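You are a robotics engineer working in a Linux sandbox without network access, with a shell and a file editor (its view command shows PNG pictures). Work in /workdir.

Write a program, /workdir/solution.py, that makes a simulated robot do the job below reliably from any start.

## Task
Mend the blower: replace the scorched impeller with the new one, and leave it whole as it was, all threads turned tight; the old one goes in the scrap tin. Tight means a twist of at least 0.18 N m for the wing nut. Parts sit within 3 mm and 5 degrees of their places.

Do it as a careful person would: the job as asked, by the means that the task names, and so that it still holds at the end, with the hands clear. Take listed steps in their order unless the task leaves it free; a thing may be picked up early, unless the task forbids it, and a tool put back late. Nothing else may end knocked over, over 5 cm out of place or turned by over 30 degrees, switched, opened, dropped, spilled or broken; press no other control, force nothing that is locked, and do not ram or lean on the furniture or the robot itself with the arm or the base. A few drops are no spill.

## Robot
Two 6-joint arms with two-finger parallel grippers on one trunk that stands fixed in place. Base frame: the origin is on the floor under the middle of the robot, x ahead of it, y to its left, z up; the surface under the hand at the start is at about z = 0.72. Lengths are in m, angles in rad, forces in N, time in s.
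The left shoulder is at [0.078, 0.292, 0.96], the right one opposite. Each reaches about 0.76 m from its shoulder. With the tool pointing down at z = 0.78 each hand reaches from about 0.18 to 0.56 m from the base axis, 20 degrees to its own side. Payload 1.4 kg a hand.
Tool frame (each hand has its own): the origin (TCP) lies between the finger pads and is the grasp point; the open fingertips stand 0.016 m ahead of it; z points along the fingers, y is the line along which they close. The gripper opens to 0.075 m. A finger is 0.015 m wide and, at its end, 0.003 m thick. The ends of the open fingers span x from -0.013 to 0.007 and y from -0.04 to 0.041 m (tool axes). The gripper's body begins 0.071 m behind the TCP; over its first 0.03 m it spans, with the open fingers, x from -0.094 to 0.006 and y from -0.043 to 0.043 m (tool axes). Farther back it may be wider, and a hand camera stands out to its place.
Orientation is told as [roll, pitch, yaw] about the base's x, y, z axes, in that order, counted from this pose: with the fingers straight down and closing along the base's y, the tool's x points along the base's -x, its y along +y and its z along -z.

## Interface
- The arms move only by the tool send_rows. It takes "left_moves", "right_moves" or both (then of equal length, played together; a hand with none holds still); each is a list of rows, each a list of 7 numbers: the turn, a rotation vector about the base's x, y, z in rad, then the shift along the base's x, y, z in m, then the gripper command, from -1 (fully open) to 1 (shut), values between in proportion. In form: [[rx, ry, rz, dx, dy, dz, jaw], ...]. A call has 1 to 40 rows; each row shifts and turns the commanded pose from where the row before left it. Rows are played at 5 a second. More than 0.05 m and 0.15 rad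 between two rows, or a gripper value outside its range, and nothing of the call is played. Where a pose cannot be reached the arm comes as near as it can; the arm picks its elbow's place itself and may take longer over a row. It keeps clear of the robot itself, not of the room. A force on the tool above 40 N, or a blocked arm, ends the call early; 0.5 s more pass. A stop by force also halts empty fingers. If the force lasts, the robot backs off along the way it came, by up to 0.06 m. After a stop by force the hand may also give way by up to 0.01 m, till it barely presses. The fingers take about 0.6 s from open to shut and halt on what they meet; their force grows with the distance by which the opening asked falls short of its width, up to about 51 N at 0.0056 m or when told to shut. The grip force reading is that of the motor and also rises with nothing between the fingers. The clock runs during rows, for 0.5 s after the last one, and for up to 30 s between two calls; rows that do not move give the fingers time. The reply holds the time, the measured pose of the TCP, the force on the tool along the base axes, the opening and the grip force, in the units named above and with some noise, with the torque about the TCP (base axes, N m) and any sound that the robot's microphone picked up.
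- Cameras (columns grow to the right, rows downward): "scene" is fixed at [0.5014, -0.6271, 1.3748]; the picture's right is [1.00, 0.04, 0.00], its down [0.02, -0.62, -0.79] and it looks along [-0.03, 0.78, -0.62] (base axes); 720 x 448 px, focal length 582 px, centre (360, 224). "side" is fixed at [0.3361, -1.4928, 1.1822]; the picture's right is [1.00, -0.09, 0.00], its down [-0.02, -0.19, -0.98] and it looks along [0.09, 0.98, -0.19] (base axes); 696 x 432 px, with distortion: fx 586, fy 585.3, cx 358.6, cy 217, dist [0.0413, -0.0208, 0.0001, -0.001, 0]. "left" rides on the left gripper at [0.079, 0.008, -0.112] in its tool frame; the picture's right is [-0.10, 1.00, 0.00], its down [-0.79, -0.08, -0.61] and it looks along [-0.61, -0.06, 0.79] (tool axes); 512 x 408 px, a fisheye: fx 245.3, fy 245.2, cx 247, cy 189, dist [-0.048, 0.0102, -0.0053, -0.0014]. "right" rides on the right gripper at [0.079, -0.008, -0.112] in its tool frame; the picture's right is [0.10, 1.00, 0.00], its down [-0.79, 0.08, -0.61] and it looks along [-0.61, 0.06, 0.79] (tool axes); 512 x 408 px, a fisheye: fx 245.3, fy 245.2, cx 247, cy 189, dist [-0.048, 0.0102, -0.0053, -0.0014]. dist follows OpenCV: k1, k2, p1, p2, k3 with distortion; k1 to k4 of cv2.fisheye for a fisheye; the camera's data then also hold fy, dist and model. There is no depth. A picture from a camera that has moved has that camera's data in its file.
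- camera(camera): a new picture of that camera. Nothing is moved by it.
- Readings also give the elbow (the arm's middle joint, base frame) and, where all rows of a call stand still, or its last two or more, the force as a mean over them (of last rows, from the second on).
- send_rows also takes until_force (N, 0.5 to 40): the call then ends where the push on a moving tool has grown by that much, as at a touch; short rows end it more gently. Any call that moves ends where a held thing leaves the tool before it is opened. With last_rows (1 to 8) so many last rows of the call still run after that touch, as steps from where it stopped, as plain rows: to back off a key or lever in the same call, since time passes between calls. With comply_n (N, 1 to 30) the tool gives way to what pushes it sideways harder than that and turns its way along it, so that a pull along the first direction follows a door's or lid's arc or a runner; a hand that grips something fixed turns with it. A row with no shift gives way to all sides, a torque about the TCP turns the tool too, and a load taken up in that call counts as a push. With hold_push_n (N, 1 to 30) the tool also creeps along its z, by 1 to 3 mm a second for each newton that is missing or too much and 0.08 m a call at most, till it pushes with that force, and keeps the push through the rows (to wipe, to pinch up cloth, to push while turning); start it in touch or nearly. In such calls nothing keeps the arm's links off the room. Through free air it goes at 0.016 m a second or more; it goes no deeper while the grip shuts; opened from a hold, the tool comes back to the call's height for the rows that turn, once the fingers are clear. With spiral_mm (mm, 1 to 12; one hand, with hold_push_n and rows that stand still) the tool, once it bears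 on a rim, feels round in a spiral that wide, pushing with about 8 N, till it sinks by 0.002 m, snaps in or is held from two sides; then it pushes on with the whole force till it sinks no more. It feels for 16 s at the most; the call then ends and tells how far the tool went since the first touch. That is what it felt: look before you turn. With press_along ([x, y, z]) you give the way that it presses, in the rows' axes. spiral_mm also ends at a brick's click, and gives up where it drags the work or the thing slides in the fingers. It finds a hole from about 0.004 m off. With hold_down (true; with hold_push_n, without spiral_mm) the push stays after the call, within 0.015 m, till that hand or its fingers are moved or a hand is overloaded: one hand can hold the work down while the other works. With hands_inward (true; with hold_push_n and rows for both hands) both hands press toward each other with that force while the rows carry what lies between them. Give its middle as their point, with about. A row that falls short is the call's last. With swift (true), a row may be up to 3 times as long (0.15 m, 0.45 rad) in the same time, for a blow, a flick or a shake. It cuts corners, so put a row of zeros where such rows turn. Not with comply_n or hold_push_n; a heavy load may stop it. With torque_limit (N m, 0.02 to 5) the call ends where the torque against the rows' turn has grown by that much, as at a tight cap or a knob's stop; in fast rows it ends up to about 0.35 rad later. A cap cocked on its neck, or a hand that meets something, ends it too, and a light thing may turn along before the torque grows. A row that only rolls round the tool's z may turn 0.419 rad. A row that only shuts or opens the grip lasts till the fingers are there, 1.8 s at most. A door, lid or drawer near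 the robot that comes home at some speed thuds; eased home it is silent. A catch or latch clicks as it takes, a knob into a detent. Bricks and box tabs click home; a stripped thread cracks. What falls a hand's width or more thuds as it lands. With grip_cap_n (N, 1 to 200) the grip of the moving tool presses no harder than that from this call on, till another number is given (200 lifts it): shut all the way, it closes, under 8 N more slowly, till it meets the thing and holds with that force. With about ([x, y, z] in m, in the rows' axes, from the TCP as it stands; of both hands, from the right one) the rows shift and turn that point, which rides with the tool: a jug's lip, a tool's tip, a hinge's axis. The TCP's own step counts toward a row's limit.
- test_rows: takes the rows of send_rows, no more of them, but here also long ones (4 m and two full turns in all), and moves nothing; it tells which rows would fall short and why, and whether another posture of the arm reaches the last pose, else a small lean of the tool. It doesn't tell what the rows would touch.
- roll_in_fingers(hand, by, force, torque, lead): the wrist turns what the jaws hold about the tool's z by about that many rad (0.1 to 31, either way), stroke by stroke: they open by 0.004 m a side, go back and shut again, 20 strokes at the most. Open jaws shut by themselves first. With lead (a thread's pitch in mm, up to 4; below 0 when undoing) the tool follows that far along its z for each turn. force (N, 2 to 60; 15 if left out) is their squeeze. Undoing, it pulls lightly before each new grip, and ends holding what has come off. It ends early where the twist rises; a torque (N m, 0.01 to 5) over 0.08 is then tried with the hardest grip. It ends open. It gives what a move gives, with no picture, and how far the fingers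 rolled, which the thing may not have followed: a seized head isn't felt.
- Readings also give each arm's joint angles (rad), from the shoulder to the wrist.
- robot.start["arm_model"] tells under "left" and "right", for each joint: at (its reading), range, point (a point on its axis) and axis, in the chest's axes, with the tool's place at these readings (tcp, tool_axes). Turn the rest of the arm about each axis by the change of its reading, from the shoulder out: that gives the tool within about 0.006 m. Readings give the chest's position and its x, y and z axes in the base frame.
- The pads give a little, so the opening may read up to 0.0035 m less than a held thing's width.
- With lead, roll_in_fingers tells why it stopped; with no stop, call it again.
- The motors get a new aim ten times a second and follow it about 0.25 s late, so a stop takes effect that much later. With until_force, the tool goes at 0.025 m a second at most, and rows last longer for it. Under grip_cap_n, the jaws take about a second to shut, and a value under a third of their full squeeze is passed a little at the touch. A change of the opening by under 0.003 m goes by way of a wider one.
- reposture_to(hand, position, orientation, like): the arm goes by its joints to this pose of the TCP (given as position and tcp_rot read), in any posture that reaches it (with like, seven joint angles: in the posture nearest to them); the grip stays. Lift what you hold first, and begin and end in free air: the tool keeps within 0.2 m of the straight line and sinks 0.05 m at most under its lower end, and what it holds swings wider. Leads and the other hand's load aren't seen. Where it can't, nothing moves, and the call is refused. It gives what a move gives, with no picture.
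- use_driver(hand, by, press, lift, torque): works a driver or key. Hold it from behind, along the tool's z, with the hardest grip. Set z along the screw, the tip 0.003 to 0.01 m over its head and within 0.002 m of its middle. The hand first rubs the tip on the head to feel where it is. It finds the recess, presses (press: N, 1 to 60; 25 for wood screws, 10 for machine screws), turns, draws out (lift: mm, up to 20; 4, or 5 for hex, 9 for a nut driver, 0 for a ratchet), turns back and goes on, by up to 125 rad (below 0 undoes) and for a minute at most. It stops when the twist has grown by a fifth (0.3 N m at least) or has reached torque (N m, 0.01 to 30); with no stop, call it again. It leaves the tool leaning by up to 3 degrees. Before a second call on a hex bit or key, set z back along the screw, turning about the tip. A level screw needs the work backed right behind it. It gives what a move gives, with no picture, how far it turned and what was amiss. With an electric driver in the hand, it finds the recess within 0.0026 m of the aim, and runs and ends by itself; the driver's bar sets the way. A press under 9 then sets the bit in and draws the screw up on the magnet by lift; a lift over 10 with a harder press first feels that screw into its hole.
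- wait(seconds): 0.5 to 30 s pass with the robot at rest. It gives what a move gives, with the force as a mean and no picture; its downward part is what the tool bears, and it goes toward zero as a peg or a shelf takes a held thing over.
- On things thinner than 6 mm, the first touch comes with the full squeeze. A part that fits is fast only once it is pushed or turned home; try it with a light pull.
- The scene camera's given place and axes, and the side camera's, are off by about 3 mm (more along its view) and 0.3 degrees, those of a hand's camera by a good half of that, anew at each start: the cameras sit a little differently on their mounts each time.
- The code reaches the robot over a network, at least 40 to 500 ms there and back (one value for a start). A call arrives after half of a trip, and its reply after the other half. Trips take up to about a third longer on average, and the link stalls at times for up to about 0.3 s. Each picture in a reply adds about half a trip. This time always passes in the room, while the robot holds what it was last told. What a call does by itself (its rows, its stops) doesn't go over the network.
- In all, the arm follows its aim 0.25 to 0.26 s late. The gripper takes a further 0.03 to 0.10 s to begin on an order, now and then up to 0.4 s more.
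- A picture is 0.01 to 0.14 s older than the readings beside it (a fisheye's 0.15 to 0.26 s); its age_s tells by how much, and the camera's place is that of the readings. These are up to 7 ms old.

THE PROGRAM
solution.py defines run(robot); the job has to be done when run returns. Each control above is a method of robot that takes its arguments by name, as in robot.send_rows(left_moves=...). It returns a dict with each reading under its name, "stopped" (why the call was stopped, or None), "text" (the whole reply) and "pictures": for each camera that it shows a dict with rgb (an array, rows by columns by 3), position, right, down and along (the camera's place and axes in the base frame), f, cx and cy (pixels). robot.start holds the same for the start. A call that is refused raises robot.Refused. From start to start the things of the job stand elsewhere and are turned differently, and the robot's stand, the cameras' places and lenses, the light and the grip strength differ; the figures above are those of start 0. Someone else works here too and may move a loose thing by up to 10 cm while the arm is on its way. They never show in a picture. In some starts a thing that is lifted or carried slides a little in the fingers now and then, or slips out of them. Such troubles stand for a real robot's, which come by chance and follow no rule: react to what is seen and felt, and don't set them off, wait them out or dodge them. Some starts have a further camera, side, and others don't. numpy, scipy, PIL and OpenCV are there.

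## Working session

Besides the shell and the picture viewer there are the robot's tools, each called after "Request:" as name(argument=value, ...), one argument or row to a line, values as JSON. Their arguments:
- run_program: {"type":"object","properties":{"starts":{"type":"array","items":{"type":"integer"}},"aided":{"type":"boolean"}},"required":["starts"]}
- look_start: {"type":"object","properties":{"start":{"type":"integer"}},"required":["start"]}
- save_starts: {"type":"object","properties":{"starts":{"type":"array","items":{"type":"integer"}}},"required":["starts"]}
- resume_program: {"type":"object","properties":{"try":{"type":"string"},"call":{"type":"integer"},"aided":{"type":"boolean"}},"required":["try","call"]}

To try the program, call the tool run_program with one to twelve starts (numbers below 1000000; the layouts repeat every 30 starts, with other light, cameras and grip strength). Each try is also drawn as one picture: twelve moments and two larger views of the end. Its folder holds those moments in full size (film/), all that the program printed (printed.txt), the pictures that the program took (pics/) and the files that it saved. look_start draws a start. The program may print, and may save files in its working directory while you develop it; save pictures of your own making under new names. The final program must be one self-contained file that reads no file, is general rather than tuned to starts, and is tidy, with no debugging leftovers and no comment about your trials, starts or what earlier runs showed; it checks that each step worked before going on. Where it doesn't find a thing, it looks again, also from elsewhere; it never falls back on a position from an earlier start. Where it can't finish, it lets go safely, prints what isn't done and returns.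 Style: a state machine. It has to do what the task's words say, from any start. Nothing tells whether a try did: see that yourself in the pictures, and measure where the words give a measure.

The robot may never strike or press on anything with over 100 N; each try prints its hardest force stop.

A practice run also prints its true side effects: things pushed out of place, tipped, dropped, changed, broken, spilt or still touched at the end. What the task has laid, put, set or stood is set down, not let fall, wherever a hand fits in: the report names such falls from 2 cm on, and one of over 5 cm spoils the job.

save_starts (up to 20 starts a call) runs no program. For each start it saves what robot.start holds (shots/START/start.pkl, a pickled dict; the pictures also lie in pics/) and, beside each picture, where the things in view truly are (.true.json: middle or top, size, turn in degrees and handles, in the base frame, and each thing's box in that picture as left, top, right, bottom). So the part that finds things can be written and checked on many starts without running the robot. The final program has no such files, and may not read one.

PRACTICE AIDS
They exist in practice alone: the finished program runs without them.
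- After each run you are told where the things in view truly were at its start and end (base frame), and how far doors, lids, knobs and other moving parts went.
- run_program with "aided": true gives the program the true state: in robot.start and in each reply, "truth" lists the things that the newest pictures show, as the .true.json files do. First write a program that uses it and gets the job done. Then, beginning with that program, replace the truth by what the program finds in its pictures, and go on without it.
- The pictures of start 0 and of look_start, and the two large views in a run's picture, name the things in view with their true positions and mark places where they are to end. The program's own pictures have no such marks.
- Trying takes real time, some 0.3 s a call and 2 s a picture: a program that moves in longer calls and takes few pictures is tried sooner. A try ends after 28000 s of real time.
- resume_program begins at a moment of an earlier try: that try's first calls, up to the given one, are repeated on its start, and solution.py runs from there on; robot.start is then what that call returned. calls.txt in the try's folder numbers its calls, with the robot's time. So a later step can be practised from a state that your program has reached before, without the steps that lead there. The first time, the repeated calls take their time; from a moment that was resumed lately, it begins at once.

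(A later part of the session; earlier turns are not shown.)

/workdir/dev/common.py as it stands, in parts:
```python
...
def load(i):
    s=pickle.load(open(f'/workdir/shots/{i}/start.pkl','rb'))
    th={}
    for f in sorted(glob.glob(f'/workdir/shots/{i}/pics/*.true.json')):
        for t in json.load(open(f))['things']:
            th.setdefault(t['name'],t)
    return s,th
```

```bash
cd /workdir; cat src/c_arm.py; cat dev/h.py; cat solution.py
```

```text
# ---------------------------------------------------------------- an arm's kinematics and their errors

JOINTS = [0, 1, 3, 4, 5, 6]


class Chain:
    """The six moving joints of one arm, as its motors see them."""

    def __init__(self, start, hand):
        model = start['arm_model'][hand]
        chest = frame(np.array(start['chest axes']).T, start['chest position'])
        self.zero = np.array(model['at'])[JOINTS]
        self.limits = np.array(model['range'])[JOINTS].T
        self.points = carry(chest, model['point'])[JOINTS]
        axes = np.array(model['axis'])[JOINTS] @ chest[:3, :3].T
        self.axes = axes / np.linalg.norm(axes, axis=1, keepdims=True)
        self.tool = frame(orthonormal(chest[:3, :3] @ np.array(model['tool_axes']).T), carry(chest, model['tcp']))

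    def links(self, q):
        """The tool's pose, and each joint's axis and a point on it."""
        R, p, axes, points = np.eye(3), np.zeros(3), [], []
        for axis, point, angle in zip(self.axes, self.points, q - self.zero):
            axes.append(R @ axis)
            points.append(R @ point + p)
            R = R @ rot(axis * angle)
            p = points[-1] - R @ point
        return frame(R, p) @ self.tool, np.array(axes), np.array(points)

    def pose(self, q):
        return self.links(q)[0]

    def jacobian(self, q):
        T, axes, points = self.links(q)
        return T, np.vstack([axes.T, cross(axes, T[:3, 3] - points).T])

    def solve(self, goal, q):
        """Joint angles for a pose, from a seed; None if there are none nearby."""
        for _ in range(30):
            T, J = self.jacobian(q)
            miss = np.r_[rotvec(goal[:3, :3] @ T[:3, :3].T), goal[:3, 3] - T[:3, 3]]
            if abs(miss).max() < 1e-5:
                return q
            step = np.linalg.solve(J.T @ J + 1e-6 * np.eye(6), J.T @ miss)
            q = q + step * min(1, 0.4 / abs(step).max())
        return None

    def loads(self, q):
        """Rough gravity torques at the joints."""
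        T, axes, points = self.links(q)
        centres = np.array([points[1:3].mean(0), points[2:4].mean(0), points[3:5].mean(0), points[5],
                            carry(T, [-0.035, 0, -0.1])])
        weights = -9.8 * np.array([1.2, 1.0, 0.45, 0.4, 0.9]) * (np.arange(5) + 2 > np.arange(6)[:, None])
        levers = np.einsum('jm,jmk->jk', weights, centres[None] - points[:, None])
        return (cross(levers, UP) * axes).sum(1)


class Calibration:
    """A Kalman filter for where an arm truly is, fed by its camera's views of the blower.

    Its state: joint offsets, sag under load, play (which fades as the arm moves on), the
    camera's seat on the hand, and the blower's pose.
    """

    OFFSET, SAG, PLAY, SEAT, BLOWER = (slice(6 * i, 6 * i + 6) for i in range(5))
    PLAY_SPREAD = np.array([2, 2, 2, 4, 5, 5]) / 1000

    def __init__(self, chain, mount):
        self.chain, self.mount = chain, mount
        self.state = np.zeros(30)
        self.spread = np.diag(np.r_[[0.025] * 6, 0, 0.002, 0.003, 0.012, 0.02, 0.02, self.PLAY_SPREAD,
                                    [0.003] * 3, 0.0012, 0.0012, 0.002, np.zeros(6)] ** 2)
        self.origin, self.seen_from = np.eye(4), chain.zero

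    def place_blower(self, pose, distance, angle):
        self.origin = pose
        self.state[self.BLOWER] = self.spread[self.BLOWER] = self.spread[:, self.BLOWER] = 0
        self.spread[self.BLOWER, self.BLOWER] = np.diag(np.r_[1e-4, 1e-4, angle, distance, distance, 1e-3] ** 2)

    @property
    def blower(self):
        return self.origin @ exp6(self.state[self.BLOWER])

    @property
    def seat(self):
        return self.mount @ exp6(self.state[self.SEAT])

    def kept(self, q):
        return np.exp(-abs(q - self.seen_from).max() / 0.6)

    def bend(self, q):
        """True joint angles less those read."""
        x = self.state
        return x[self.OFFSET] + x[self.SAG] * self.chain.loads(q) + x[self.PLAY] * self.kept(q)

    def move_to(self, q):
        kept = 0.9 * self.kept(q)
        self.state[self.PLAY] *= kept
        self.spread[self.PLAY] *= kept
        self.spread[:, self.PLAY] *= kept
        self.spread[self.PLAY, self.PLAY] += np.diag((1 - kept ** 2) * self.PLAY_SPREAD ** 2)
        self.seen_from = q

    def view(self, state):
        """The blower in the camera's axes."""
        q = self.seen_from
        true = q + state[self.OFFSET] + state[self.SAG] * self.chain.loads(q) + state[self.PLAY]
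        return inv(self.chain.pose(true) @ self.mount @ exp6(state[self.SEAT])) @ self.origin @ exp6(state[self.BLOWER])

    def observe(self, fitter, least=0.4):
        """Fits the blower's edges and, if enough of them fit, takes the result in."""
        expected = self.view(self.state)
        J = np.array([log6(inv(expected) @ self.view(self.state + d)) for d in np.eye(30) * 1e-5]).T / 1e-5
        spread = J @ self.spread @ J.T + np.eye(6) * 1e-8
        T, information, good, seen = fitter.fit(expected, spread)
        if good < max(15, least * seen):
            return False
        weight = np.linalg.inv(spread)
        gain = self.spread @ J.T @ weight
        for _ in range(3):
            self.state = self.state + gain @ log6(inv(self.view(self.state)) @ T)
        self.spread = self.spread - gain @ (spread - np.linalg.inv(information + weight)) @ gain.T
        return True


# ---------------------------------------------------------------- moving an arm

class Trouble(Exception):
    """A step did not work."""


class Link:
    """The robot, with its newest readings."""

    def __init__(self, robot):
        self.robot, self.readings = robot, robot.start

    def call(self, name, **arguments):
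        reply = getattr(self.robot, name)(**arguments)
        if 'left_position' in reply:
            self.readings = reply
        return reply

    def picture(self, camera):
        return Picture(self.call('camera', camera=camera)['pictures'][camera])


def jaw_for(width):
    return float(np.clip(1 - 2 * width / 0.075, -1, 1))


def glide(start, goal, step=0.035, turn=0.13):
    """Poses on a straight line from start to goal, slowing down toward the end."""
    spin, way = rotvec(goal[:3, :3] @ start[:3, :3].T), goal[:3, 3] - start[:3, 3]
    count = max(1, int(np.ceil(max(norm(way) / step, norm(spin) / turn) - 0.6)))
    shares = np.cumsum([1.0] * count + [0.45, 0.15])
    return [frame(rot(spin * s) @ start[:3, :3], start[:3, 3] + way * s) for s in shares / shares[-1]]


class Arm:
    """Moves one arm through true poses.

    Friction lets each joint trail its command by `bias + way * drag`, where way is the
    direction of its last motion; both are learnt from free moves and added to the commands.
    """

    def __init__(self, link, hand):
        self.link, self.hand = link, hand
        start = link.robot.start
        self.chain = Chain(start, hand)
        self.calibration = Calibration(self.chain, inv(self.read_pose()) @ Picture(start['pictures'][hand]).pose)
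        self.trail = np.c_[[0, 1, -3, 1, 0, 0], [4, 11, 7, 5, 4, 5]] / 1000
        self.doubt = np.tile(np.eye(2) * 0.002 ** 2, (6, 1, 1))
        self.jaw = jaw_for(self.read('width'))
        self.start_over()

    def start_over(self):
        self.command, self.aim, self.way, self.goal = self.read_pose(), self.joints(), np.zeros(6), self.pose()
        self.commanded = self.aim

    def read(self, name):
        return self.link.readings[f'{self.hand}_{name}']

    def read_pose(self):
        roll, pitch, yaw = self.read('tcp_rot')
        return frame(rot(UP * yaw) @ rot([0, pitch, 0]) @ rot([roll, 0, 0]) @ TOOL_DOWN, self.read('position'))

    def joints(self):
        coarse = np.array(self.read('joint angles'))[JOINTS]
        fine = self.chain.solve(self.read_pose(), coarse)
        return coarse if fine is None else fine

    def pose(self):
        q = self.joints()
        return self.chain.pose(q + self.calibration.bend(q))

    def joints_for(self, pose, seed):
        """Joint readings at which the tool is truly at this pose; None if out of reach."""
        true = self.chain.solve(pose, seed)
        if true is None:
            return None
        q = true - self.calibration.bend(true)
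        q = true - self.calibration.bend(q)
        low, high = self.chain.limits
        return q if (q > low + 0.015).all() and (q < high - 0.015).all() and q[2] > 0.36 else None

    def look(self):
        """A picture whose pose is the camera's true one, as far as that is known."""
        picture = self.link.picture(self.hand)
        self.calibration.move_to(self.joints())
        picture.hide_gripper(self.calibration.seat, self.read('width'))
        picture.pose = self.pose() @ self.calibration.seat
        return picture

    def follow(self, steps, learn=False, **options):
        """Plays poses; a number among them is a jaw opening, taken up while the tool stands still."""
        rows, q = [], self.joints()
        travel, resting = np.zeros(6), q
        for step in steps:
            if np.ndim(step) == 0:
                self.jaw = jaw_for(step)
                rows.append([0.0] * 6 + [self.jaw])
                continue
            q = self.joints_for(step, q)
            if q is None:
                raise Trouble(f'a pose is out of the {self.hand} arm\'s reach')
            moves = abs(q - resting) > 0.0007
            self.way = np.where(moves, np.sign(q - resting), self.way)
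            travel, resting = travel + abs(q - resting) * moves, np.where(moves, q, resting)
            self.commanded = np.where(travel > 0, resting + self.trail[:, 0] + self.way * self.trail[:, 1], self.commanded)
            rows += self.rows_to(self.chain.pose(self.commanded), options.get('swift'))
            self.aim, self.goal = q, step
        reply = self.send(rows, **options)
        if learn and not reply['stopped']:
            self.learn(travel)
        return reply

    def send(self, rows, **options):
        for first in range(0, len(rows), 40):
            reply = self.link.call('send_rows', **{f'{self.hand}_moves': rows[first:first + 40]}, **options)
            if reply['stopped'] or 'short' in reply['text']:
                self.start_over()
                break
        return reply

    def rows_to(self, command, swift=False):
        """Rows from the last command to this one, rounded as the robot rounds them."""
        spin, way = rotvec(command[:3, :3] @ self.command[:3, :3].T), command[:3, 3] - self.command[:3, 3]
        parts = int(max(norm(way) / 0.049, norm(spin) / 0.148) / (3 if swift else 1)) + 1
        row = np.round(np.r_[spin, way] / parts, 4)
        self.command = frame(rot(row[:3] * parts) @ self.command[:3, :3], self.command[:3, 3] + row[3:] * parts)
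        return [row.tolist() + [self.jaw]] * parts

    def learn(self, travel):
        trailing = self.commanded - self.joints()
        for i in np.flatnonzero(travel > 0.02):
            self.doubt[i] += np.diag([0.0007, 0.0003]) ** 2
            h = np.array([1, self.way[i]])
            gain = self.doubt[i] @ h / (h @ self.doubt[i] @ h + 0.003 ** 2)
            self.trail[i] += gain * (trailing[i] - h @ self.trail[i])
            self.doubt[i] -= np.outer(gain, h @ self.doubt[i])
        self.trail[:, 1] = np.clip(self.trail[:, 1], 0.001, 0.03)

    def go(self, *goals, step=0.035, learn=True, **options):
        """Straight moves through the goals, which may include jaw openings."""
        steps, here = [], self.pose()
        for goal in goals:
            if np.ndim(goal):
                steps, here = steps + glide(here, goal, step), goal
            else:
                steps.append(goal)
        return self.follow(steps + [here], learn, **options)

    def miss(self):
        return self.pose()[:3, 3] - self.goal[:3, 3]

    def settle(self, goal, within=0.0007, tries=5):
        """Small corrections in free air, till the tool is at the goal."""
        q = self.joints_for(goal, self.aim)
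        if q is None:
            raise Trouble(f'a pose is out of the {self.hand} arm\'s reach')
        self.aim, self.goal = q, goal
        levers = np.maximum(np.linalg.norm(self.chain.jacobian(q)[1][3:], axis=0), 0.1)
        for _ in range(tries):
            if norm(self.miss()) < within:
                break
            short = q - self.joints()
            moves, way = abs(short) * levers > 0.4 * within, np.sign(short)
            onward = self.commanded + short + way * 0.0005
            back = q + self.trail[:, 0] + way * self.trail[:, 1] * 0.7
            self.commanded = np.where(moves, np.where(way == self.way, onward, back), self.commanded)
            self.way = np.where(moves, way, self.way)
            self.send(self.rows_to(self.chain.pose(self.commanded)) + [[0.0] * 6 + [self.jaw]])
import sys,pickle,os,time,glob
src=''.join(open(f).read() for f in sorted(glob.glob('/workdir/src/[a-y]_*.py')))
exec(compile(src,'/tmp/built.py','exec'));open('/tmp/built.py','w').write(src)
np.set_printoptions(suppress=True,linewidth=220,precision=4)
rad=np.radians
def mm(v): return (np.asarray(v)*1e3).round(1)
class LogLink(Link):
    def __init__(s,robot): super().__init__(robot);s.log=[];s.n=0
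    def call(s,name,**k):
        r=super().call(name,**k);s.n+=1;s.last=r
        s.log.append((name,k,{a:b for a,b in r.items() if a!='pictures'}))
        x=[l for l in r['text'].split('\n') if l.strip() and not l.startswith(('left_','right_','chest','time','left joints','right joints'))]
        if name!='camera' and (x or r['stopped']): print('   >',s.n,r['stopped'],x)
        return r
    def __getstate__(s): return {'n':s.n,'readings':s.readings}
def show(a,tag=''):
    print(tag,'#',a.link.n,'t',a.link.readings['time_s'],'miss',mm(a.miss()),'dq',mm(a.joints()-a.aim).round(0),'c-q',mm(a.commanded-a.joints()).round(0),'F',a.read('contact_force'),'M',a.read('moment'),'w',a.read('width'),'g',a.read('grip_force'))
def truth(link,B,*names):
    for t in link.last.get('truth',[]):
        if any(n in t['name'] for n in names) and 'centre' in t: print('   T',t['name'],t['centre'],mm(carry(inv(B),t['centre'])),t.get('yaw'),t.get('tilt'),t.get('foot_top_z'))
def checkpoint(name,link,state):
    pickle.dump((link,state),open(f'ck_{name}.pkl','wb'));print('CHECKPOINT',name,'call',link.n)
def restore(path,robot):
    link,state=pickle.load(open(path,'rb'));link.robot=robot;link.log=[];link.last=robot.start
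    if 'left_position' in robot.start: link.readings=robot.start
    return link,state
BODY0=[Box(0,0,0,.0072,.1045,.0615,'dark'),Box(0,0,.007,.043,.0843,.0445,'blue'),Box(.017,.07,.04,.068,.013,.03),Drum(0,0,.04,.07,.04),Drum(.072,0,.04,.085,.008),Drum(-.072,0,.04,.085,.008)]
COVER0=[Box(0,0,.0702,.0737,.0847,.0437,'blue')]
TOP0=[Drum(0,0,.074,.095,.029),Box(0,0,.074,.076,.084,.011),Box(.072,0,.076,.094,.017,.007),Box(-.072,0,.076,.094,.017,.007)]
def see(a,shapes,least=.4):
    p=a.look();c=a.calibration;L0=inv(c.blower)@a.pose();f=EdgeFit(p,shapes);fit=f.fit
    def spy(*x,**k): r=fit(*x,**k);f.res=r;return r
    f.fit=spy;ok=c.observe(f,least);L=inv(c.blower)@a.pose();p.pose=a.pose()@c.seat
    print('see #',a.link.n,ok,int(f.res[2]),f.res[3],'tool',mm(L[:3,3]),'corr',mm((L-L0)[:3,3]),np.degrees(rotvec(L[:3,:3]@L0[:3,:3].T)).round(2));return p
def P(p,yaw,lean=.3):
    R=tool_axes(yaw,lean);return frame(R,np.array(p)-R@[.0015,0,.016])
def bearing(p): return np.arctan2(p[1]-.3,p[0]-.06)
import sys; sys.path.insert(0,'/workdir/dev')
from h import *
def run(robot):
    sys.stdout=open('out.txt','w',1)
    link=LogLink(robot);a=Arm(link,'left');r=Arm(link,'right');c=a.calibration
    th={t['name']:t for t in robot.start['truth']};t=th['blue fan cover']
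    c.place_blower(flat(*t['centre'][:2],.72,rad(t['yaw'])),.003,.02)
    ALL=BODY0+COVER0+TOP0
    def PB(p,yaw,lean=.3): return P(carry(c.blower,p),yaw,lean)
    def pic(): a.look();print('pic',link.n)
    try:
        r.go(frame(TOOL_DOWN,[.22,-.3,.98]))
        by=heading(c.blower);f=bearing(c.blower[:3,3])
        for y,h in((0,.17),(1.2,.14),(-1.2,.14)):
            a.go(PB([0,0,h],f+y));show(a);see(a,ALL)
        if t['centre'][0]>.4:
            a.go(PB([0,0,.13],f),PB([0,0,.08],f),.075);a.follow([0.],grip_cap_n=200);show(a,'grip');G=a.goal
            for d in(.005,.01,.015,.02,.03,.04):
                a.follow([shift(-d*np.cos(f),-d*np.sin(f),0)@G]*2);show(a,f'drag {d}');pic();truth(link,c.blower,'body')
            a.go(a.pose());a.follow([.075]);a.go(shift(0,0,.06)@a.pose());pic();truth(link,c.blower,'body');return
        spots=[[.46,.22,.72],[.45,.27,.72]]
        for sx,spot in zip((-.072,.072),spots):
            f=bearing(carry(c.blower,[sx,0,0]));y0,y1=f-np.pi/2-.05,f+np.pi/2+.05;ys=f+wrap(by-f,np.pi)
            z=.0775;a.go(PB([sx,0,.125],ys),.046);see(a,ALL)
            a.go(PB([sx,0,z+.002],ys),step=.015);show(a,'down');see(a,ALL)
            a.settle(PB([sx,0,z],ys));show(a,'settle')
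            a.follow([0.],grip_cap_n=45);show(a,'grip')
            def arc(u,v,z): 
                n=max(1,int(abs(v-u)/.33+.5));s=np.cumsum([.5]+[1]*(n-1)+[.5,.15]);return [PB([sx,0,z],u+(v-u)*x) for x in s/s[-1]]
            done=0
            while done<50:
                dz=(y1-ys)/2/np.pi*.0009;done+=y1-ys
                if done>37:
                    a.follow(arc(ys,y1,z+dz),swift=True);p0=a.pose()[2,3];show(a,'turn')
                    a.follow([PB([sx,0,z+.005],y1),PB([sx,0,z+.01],y1),PB([sx,0,z+.01],y1)]);rise=a.pose()[2,3]-p0;show(a,'pull');print('turns',done/2/np.pi,'rise',mm(rise))
                    if rise>.004: break
                    a.follow([PB([sx,0,z],y1)]*2+[.046]+arc(y1,y0,z+dz)+[0.],swift=True)
                else:
                    a.follow(arc(ys,y1,z+dz)+[.046]+arc(y1,y0,z+dz)+[0.],swift=True,grip_cap_n=45 if done<4 else 20)
                z+=dz;ys=y0;show(a,'stroke')
                if int(done/np.pi)%4==0: see(a,ALL);truth(link,c.blower,'nut')
            a.go(PB([sx,0,.13],y1),step=.015);show(a,'lift');a.go(PB([sx,0,.13],f));see(a,ALL);truth(link,c.blower,'nut')
            f=bearing(spot);a.go(P(np.add(spot,[0,0,.13]),f),P(np.add(spot,[0,0,.015]),f));show(a,'over');see(a,ALL)
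            for z in(.005,-.002): a.go(P(np.add(spot,[0,0,z]),f),learn=False);show(a,f'down {z}')
            a.follow([.046]);a.go(P(np.add(spot,[0,0,.03]),f));pic();truth(link,c.blower,'nut')
            a.go(P(np.add(spot,[0,0,.13]),f));show(a)
        checkpoint('nuts',link,(a,r))
        f=bearing(c.blower[:3,3]);y=by+np.pi/2
        for name,z,spot,S in(('guard',.079,[.27,.49,.72],BODY0+COVER0+TOP0[:2]),('cover',.0755,[.17,.58,.72],BODY0+COVER0+[Drum(0,0,.074,.088,.027)])):
            a.go(PB([0,0,.14],y-1.57,.2),.075);see(a,S)
            a.go(PB([0,0,.12],y,.2),.075);see(a,S);a.go(PB([0,0,z+.002],y,.2),step=.015);a.settle(PB([0,0,z],y,.2));show(a,'at');see(a,S)
            a.follow([0.],grip_cap_n=25);show(a,'grip');see(a,S)
            for h in(.02,.06): a.go(PB([0,0,z+h],y,.2),learn=h>.02,step=.012);show(a,f'up {h}');pic();truth(link,c.blower,name)
            checkpoint(name+'_up',link,(a,r))
            g=bearing(spot)-np.pi/2;zz=z-(.074 if name=='guard' else .070)
            a.go(P(np.add(spot,[0,0,.15]),g,.2));show(a,'over');a.go(P(np.add(spot,[0,0,zz+.015]),g,.2));show(a,'over');pic()
            for h in(.004,-.002): a.go(P(np.add(spot,[0,0,zz+h]),g,.2),learn=False);show(a,f'down {h}')
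            a.follow([.075]);pic();a.go(P(np.add(spot,[0,0,.06]),g,.2));pic();truth(link,c.blower,name);a.go(P(np.add(spot,[0,0,.15]),g,.2));pic()
        a.go(PB([0,0,.15],y,.2));see(a,BODY0)
        a.go(PB([0,0,.11],f,0));show(a);see(a,BODY0)
        a.go(PB([0,.04,.11],f,-.2));show(a);see(a,BODY0)
        a.go(PB([0,0,.10],f,.2),.04);show(a);see(a,BODY0)
        z=.076;a.go(PB([0,0,z],f,.2),step=.012);show(a);see(a,BODY0)
        for k in range(4): a.settle(PB([0,0,z],f,.2),tries=1,within=.0004);show(a,'settle')
        checkpoint('at_old',link,(a,r))
        a.follow([0.],grip_cap_n=200);show(a,'grip');see(a,BODY0);z0=a.pose()[2,3]
        for h in(.005,.01,.015,.02,.025,.03,.035,.04,.05,.06):
            a.follow([PB([0,0,z+h],f,.2)]*2);show(a,f'up {h}')
            if a.pose()[2,3]-z0>.012: break
            if h in(.02,.04): pic();truth(link,c.blower,'scorched','body')
        see(a,BODY0);truth(link,c.blower,'scorched','body')
        a.go(PB([0,0,.14],f,.2),step=.015);show(a);see(a,BODY0);truth(link,c.blower,'scorched','body')
        a.go(PB([0,.06,.14],f,.2));show(a);see(a,BODY0)
        checkpoint('old_up',link,(a,r))
    finally: pickle.dump(link.log,open('log.pkl','wb'))
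```

View /workdir/start0/pics/000_scene.png

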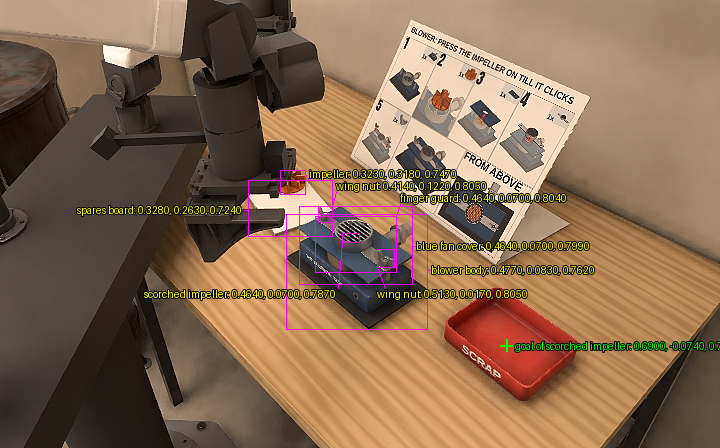

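```bash
cd /workdir; cat dev/common.py dev/mont.py dev/z.py; ls runs/012_start8 runs/012_start8/pics | head -80; tail -40 runs/012_start8/out.txt | cut -c1-250; python3 -c "
import json;d=json.load(open('shots/8/pics/000_scene.true.json')) if 0 else None
"; ls shots/8 shots/8/*
```

```text
import pickle,json,glob,numpy as np
def load(i):
    s=pickle.load(open(f'/workdir/shots/{i}/start.pkl','rb'))
    th={}
    for f in sorted(glob.glob(f'/workdir/shots/{i}/pics/*.true.json')):
        for t in json.load(open(f))['things']:
            th.setdefault(t['name'],t)
    return s,th
import sys,cv2,numpy as np,glob
# usage: mont.py out cols scale x0,y0,x1,y1|- files...
out,cols,sc,crop=sys.argv[1],int(sys.argv[2]),float(sys.argv[3]),sys.argv[4]
ims=[]
for f in sys.argv[5:]:
    im=cv2.imread(f)
    if crop!='-':
        x0,y0,x1,y1=map(int,crop.split(',')); im=im[y0:y1,x0:x1]
    im=cv2.resize(im,None,fx=sc,fy=sc,interpolation=cv2.INTER_CUBIC if sc>1 else cv2.INTER_AREA)
    if ims and im.shape!=ims[0].shape: im=cv2.resize(im,ims[0].shape[1::-1])
    cv2.putText(im,f.split('/')[-1][:-4],(5,18),0,.6,(0,255,0),2)
    ims.append(im)
while len(ims)%cols: ims.append(np.zeros_like(ims[0]))
cv2.imwrite(out,np.vstack([np.hstack(ims[i:i+cols]) for i in range(0,len(ims),cols)]))
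import sys,cv2,numpy as np
# zoom with grid labels: z.py file x0,y0,x1,y1 scale out
f=sys.argv[1];x0,y0,x1,y1=map(int,sys.argv[2].split(','));sc=int(sys.argv[3])
im=cv2.resize(cv2.imread(f)[y0:y1,x0:x1],None,fx=sc,fy=sc,interpolation=cv2.INTER_CUBIC)
for x in range(-(-x0//20)*20,x1,20): cv2.putText(im,str(x),(int((x-x0+.5)*sc),12),0,.4,(0,255,0),1); cv2.line(im,(int((x-x0+.5)*sc),0),(int((x-x0+.5)*sc),20),(0,255,0))
for y in range(-(-y0//20)*20,y1,20): cv2.putText(im,str(y),(2,int((y-y0+.5)*sc)-2),0,.4,(0,255,0),1); cv2.line(im,(0,int((y-y0+.5)*sc)),(20,int((y-y0+.5)*sc)),(0,255,0))
cv2.imwrite(sys.argv[4] if len(sys.argv)>4 else '/tmp/a.png',im)
runs/012_start8:
calls.txt
ck_at_old.pkl
ck_cover_up.pkl
ck_guard_up.pkl
ck_nuts.pkl
ck_old_up.pkl
film
film.png
log.pkl
out.txt
pics
printed.txt
solution.py

runs/012_start8/pics:
000_left.json
000_left.png
000_right.json
000_right.png
000_scene.json
000_scene.png
000_side.json
000_side.png
004_left.json
004_left.png
006_left.json
006_left.png
009_left.json
009_left.png
011_left.json
011_left.png
014_left.json
014_left.png
024_left.json
024_left.png
033_left.json
033_left.png
042_left.json
042_left.png
056_left.json
056_left.png
058_left.json
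058_left.png
064_left.json
064_left.png
067_left.json
067_left.png
070_left.json
070_left.png
079_left.json
079_left.png
086_left.json
086_left.png
093_left.json
093_left.png
105_left.json
105_left.png
107_left.json
107_left.png
113_left.json
113_left.png
116_left.json
116_left.png
118_left.json
118_left.png
126_left.json
126_left.png
128_left.json
128_left.png
130_left.json
130_left.png
132_left.json
132_left.png
136_left.json
136_left.png
140_left.json
140_left.png
142_left.json
142_left.png
CHECKPOINT cover_up call 132
over # 133 t 353.1 miss [-0.9 -1.8 -3.6] dq [ 1.  4. 11. -8.  2.  0.] c-q [ -3.   4. -20.  11.  -6.  -7.] F [-0.4, -3.0, -1.7] M [0.05, 0.01, 0.02] w 0.0514 g 22.5
over # 134 t 355.0 miss [-1.5  0.4 -1.5] dq [-6.  9. -7.  7. -1. -6.] c-q [  3.  -2.   9. -10.  -3.  -2.] F [0.5, -0.8, 0.3] M [-0.03, 0.06, 0.05] w 0.0514 g 22.7
pic 135
down 0.004 # 136 t 356.7 miss [-0.5 -0.2 -0.5] dq [ 1. -2.  7. -9.  4. -1.] c-q [ 2.  7. -3.  4. -0.  3.] F [-0.8, 1.1, -0.1] M [-0.01, 0.02, -0.05] w 0.0514 g 22.7
down -0.002 # 137 t 358.2 miss [-0.5  0.9  5. ] dq [ -1. -17.  -1.  14.   2.   0.] c-q [ -1.  22. -10. -19.  -6.   2.] F [-1.0, -4.5, 5.3] M [0.25, -0.12, 0.01] w 0.0514 g 22.5
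pic 139
pic 141
   T blue fan cover [0.166, 0.583, 0.729] [-521.4  184.4    8.7] -111.0 0 [0.72, 0.738]
pic 143
see # 145 True 138 206 tool [  2.4  -1.  167.6] corr [0.4 0.9 0.2] [ 0.18 -0.09  0.23]
 # 146 t 372.1 miss [ 0.2 -0.7  1.7] dq [-1. -3. -3.  3. -4. -1.] c-q [ 4.  8. -4. -1. -0. -5.] F [-1.9, 1.7, 0.6] M [0.01, 0.02, 0.02] w 0.0743 g 0.0
see # 147 True 138 190 tool [  3.    1.1 125.9] corr [ 0.8  1.1 -1.9] [ 0.19 -0.12  0.17]
 # 148 t 374.1 miss [0.3 0.3 1.7] dq [ 1. -8.  6. -3.  4.  0.] c-q [ -3.  14. -13.   5.   0.  -6.] F [-2.0, 1.3, 0.3] M [-0.04, 0.03, 0.0] w 0.0743 g 0.1
see # 149 True 127 187 tool [  5.8  40.1 125.6] corr [ 1.3 -1.2 -1.5] [-0.02 -0.14  0.04]
 # 150 t 379.1 miss [0.3 0.2 0. ] dq [ 0. -2.  3. -4.  3.  1.] c-q [  4. -10.   2.  -3.   1.   3.] F [1.8, -0.1, -0.6] M [0.02, 0.01, 0.03] w 0.0396 g 0.1
see # 151 True 114 181 tool [ -3.6   1.3 115.1] corr [-1.8  1.3 -1. ] [0.09 0.39 0.1 ]
 # 152 t 381.2 miss [-0.1 -0.9  1.3] dq [ 3. -2. -2.  3.  3.  4.] c-q [ 0. 11.  6. -8. -6. -1.] F [0.2, 0.6, 1.8] M [0.06, -0.01, -0.02] w 0.0396 g 0.0
see # 153 True 111 159 tool [ 0.2 -0.4 93.8] corr [1.1 0.6 0.4] [-0.12 -0.3   0.04]
settle # 154 t 382.7 miss [-0.8  0.3 -1.2] dq [-0. -0.  6. -6. -3.  2.] c-q [-1. 11.  1. -2. -4. -6.] F [0.3, 0.6, 0.2] M [0.0, -0.04, 0.0] w 0.0396 g 0.0
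settle # 155 t 383.8 miss [-1.1  0.4 -1. ] dq [ 1.  2.  1.  2. -1. -0.] c-q [ 2.  9. -7. -1.  3. -7.] F [-2.4, 2.5, -0.4] M [-0.02, 0.0, 0.02] w 0.0396 g 0.1
settle # 156 t 385.0 miss [ 1.  -1.   0.7] dq [ 1.  2. -7.  4.  2.  0.] c-q [ -3. -10.  -0.  -8.   0.  -7.] F [1.3, -1.4, -2.1] M [-0.02, 0.05, -0.03] w 0.0396 g 0.0
settle # 157 t 386.1 miss [ 2.1 -1.1  0.5] dq [-1.  2. -5. -3.  1.  0.] c-q [ -3. -12.   8.  -6.  -4.  -7.] F [1.2, -0.9, -1.3] M [-0.01, -0.04, 0.02] w 0.0396 g 0.0
CHECKPOINT at_old call 157
grip # 158 t 387.1 miss [ 2.2 -0.6  0.4] dq [-2.  1. -4. -4.  2. -0.] c-q [ -2. -12.   6.  -5.  -4.  -6.] F [1.8, -1.6, -0.3] M [0.02, 0.05, -0.01] w 0.0141 g 59.3
see # 159 True 113 166 tool [-0.2  0.6 92.1] corr [-0.4 -0.3 -0.3] [-0.24  0.07 -0.05]
   > 160 None ['heard: pop']
up 0.005 # 160 t 388.7 miss [ 0.8 -1.1 -3.6] dq [  1.  11.  -2. -10.   0.  -0.] c-q [  3. -22.  -7.  12.   3.   4.] F [0.6, 1.7, -1.1] M [-0.04, -0.02, -0.03] w 0.0141 g 59.2
up 0.01 # 161 t 389.7 miss [ 1.6 -0.4 -1. ] dq [-1.  3.  0. -8.  3.  1.] c-q [ -2. -13.  -9.  11.   1.   3.] F [-0.6, 0.5, -3.0] M [-0.03, -0.03, 0.0] w 0.0141 g 58.8
up 0.015 # 162 t 390.8 miss [ 0.4 -1.1 -0.7] dq [ 2.  4. -3. -2.  1.  0.] c-q [  2. -14.  -5.   5.  -4.  -7.] F [0.6, -0.9, -1.2] M [-0.01, -0.02, -0.04] w 0.0141 g 58.8
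see # 163 True 117 169 tool [ -0.6   0.3 106.2] corr [-0.2  1.1 -0.1] [0.05 0.   0.11]
   T blower body [0.354, 0.069, 0.762] [ 0.7 19.1 41.5] -52.0 0 [0.72, 0.804]
   T scorched impeller [0.338, 0.058, 0.801] [-0.4 -0.3 80.5] -52.0 0 [0.781, 0.82]
 # 164 t 393.1 miss [-0.3  1.2 -1.8] dq [-2.  4.  2.  1.  0. -1.] c-q [ -1. -14. -10.   2.  -4.  -6.] F [0.7, -0.1, -1.5] M [-0.02, 0.0, 0.01] w 0.0141 g 59.2
see # 165 True 128 183 tool [ -3.6  -0.1 153.8] corr [-0.8 -0.2 -0.4] [-0.13  0.16 -0.04]
   T blower body [0.354, 0.069, 0.762] [ 0.8 19.1 41.5] -52.0 0 [0.72, 0.804]
   T scorched impeller [0.336, 0.059, 0.849] [ -2.4  -1.3 128.5] -52.0 1 [0.829, 0.869]
 # 166 t 395.2 miss [0.1 0.2 0. ] dq [ 1. -2.  4. -4.  4.  2.] c-q [ -4.  11. -12.   6.  -7.  -8.] F [-2.7, 1.3, -0.4] M [0.0, -0.02, 0.02] w 0.0141 g 59.2
see # 167 True 71 119 tool [ -1.1  59.5 155.6] corr [ 0.6 -0.4 -0.5] [-0.12 -0.12  0.03]
CHECKPOINT old_up call 167
shots/8/start.pkl

shots/8:
pics
start.pkl

shots/8/pics:
000_left.json
000_left.png
000_left.true.json
000_right.json
000_right.png
000_right.true.json
000_scene.json
000_scene.png
000_scene.true.json
000_side.json
000_side.png
000_side.true.json
```

```bash
cd /workdir; ls runs/012_start8/pics | tr '\n' ' ' | sed 's/[0-9]*_[a-z]*.json//g'; P=runs/012_start8/pics; python3 dev/mont.py /tmp/a.png 3 1 - $P/1[6-9]*_left.png $P/2*_left.png; cat shots/8/pics/000_scene.true.json | head -c 3000
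```

```text
 000_left.png  000_right.png  000_scene.png  000_side.png  004_left.png  006_left.png  009_left.png  011_left.png  014_left.png  024_left.png  033_left.png  042_left.png  056_left.png  058_left.png  064_left.png  067_left.png  070_left.png  079_left.png  086_left.png  093_left.png  105_left.png  107_left.png  113_left.png  116_left.png  118_left.png  126_left.png  128_left.png  130_left.png  132_left.png  136_left.png  140_left.png  142_left.png  144_left.png  146_left.png  149_left.png  156_left.png  158_left.png  160_left.png  162_left.png  166_left.png  170_left.png  172_left.png  174_left.png  176_left.png  179_left.png  181_left.png  183_left.png  185_left.png  191_left.png  195_left.png  198_left.png  200_left.png {"time_s": 0.0, "things": [{"name": "blower body", "centre": [0.354, 0.069, 0.762], "size": [0.21, 0.162, 0.084], "yaw": -52.0, "tilt": 0, "foot_top_z": [0.72, 0.804], "box": [308, 182, 394, 273]}, {"name": "blue fan cover", "centre": [0.339, 0.057, 0.799], "size": [0.17, 0.088, 0.018], "yaw": -52.0, "tilt": 0, "foot_top_z": [0.79, 0.808], "box": [316, 182, 365, 238]}, {"name": "finger guard", "centre": [0.339, 0.057, 0.804], "size": [0.168, 0.058, 0.021], "yaw": -52.0, "tilt": 0, "foot_top_z": [0.794, 0.815], "box": [325, 182, 356, 236]}, {"name": "impeller", "centre": [0.27, 0.284, 0.747], "size": [0.064, 0.064, 0.039], "yaw": 74.0, "tilt": 0, "foot_top_z": [0.728, 0.767], "box": [366, 158, 393, 181]}, {"name": "wing nut", "centre": [0.294, 0.114, 0.805], "size": [0.034, 0.014, 0.018], "yaw": -52.0, "tilt": 0, "foot_top_z": [0.796, 0.814], "box": [338, 174, 345, 188]}, {"name": "wing nut", "centre": [0.383, 0.001, 0.805], "size": [0.034, 0.014, 0.018], "yaw": -52.0, "tilt": 0, "foot_top_z": [0.796, 0.814], "box": [337, 217, 345, 233]}, {"name":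 "scorched impeller", "centre": [0.339, 0.057, 0.787], "size": [0.064, 0.064, 0.039], "yaw": -52.0, "tilt": 0, "foot_top_z": [0.767, 0.806], "box": [332, 201, 344, 207]}, {"name": "scrap tin", "top": [0.657, -0.036, 0.724], "size": [0.144, 0.114], "yaw": -68.0}, {"name": "spares board", "centre": [0.258, 0.308, 0.724], "size": [0.16, 0.12, 0.008], "yaw": -62.0, "tilt": 0, "foot_top_z": [0.72, 0.728], "box": [351, 149, 408, 190]}, {"name": "leaflet", "centre": [0.602, 0.366, 0.853], "size": [0.42, 0.193, 0.265], "yaw": -37.0, "tilt": 0, "foot_top_z": [0.72, 0.985], "box": [446, 52, 670, 286]}, {"name": "scrap tin", "centre": [0.657, -0.036, 0.737], "size": [0.15, 0.12, 0.035], "yaw": -68.0, "tilt": 0, "foot_top_z": [0.72, 0.755], "box": [418, 291, 506, 391]}]}
```

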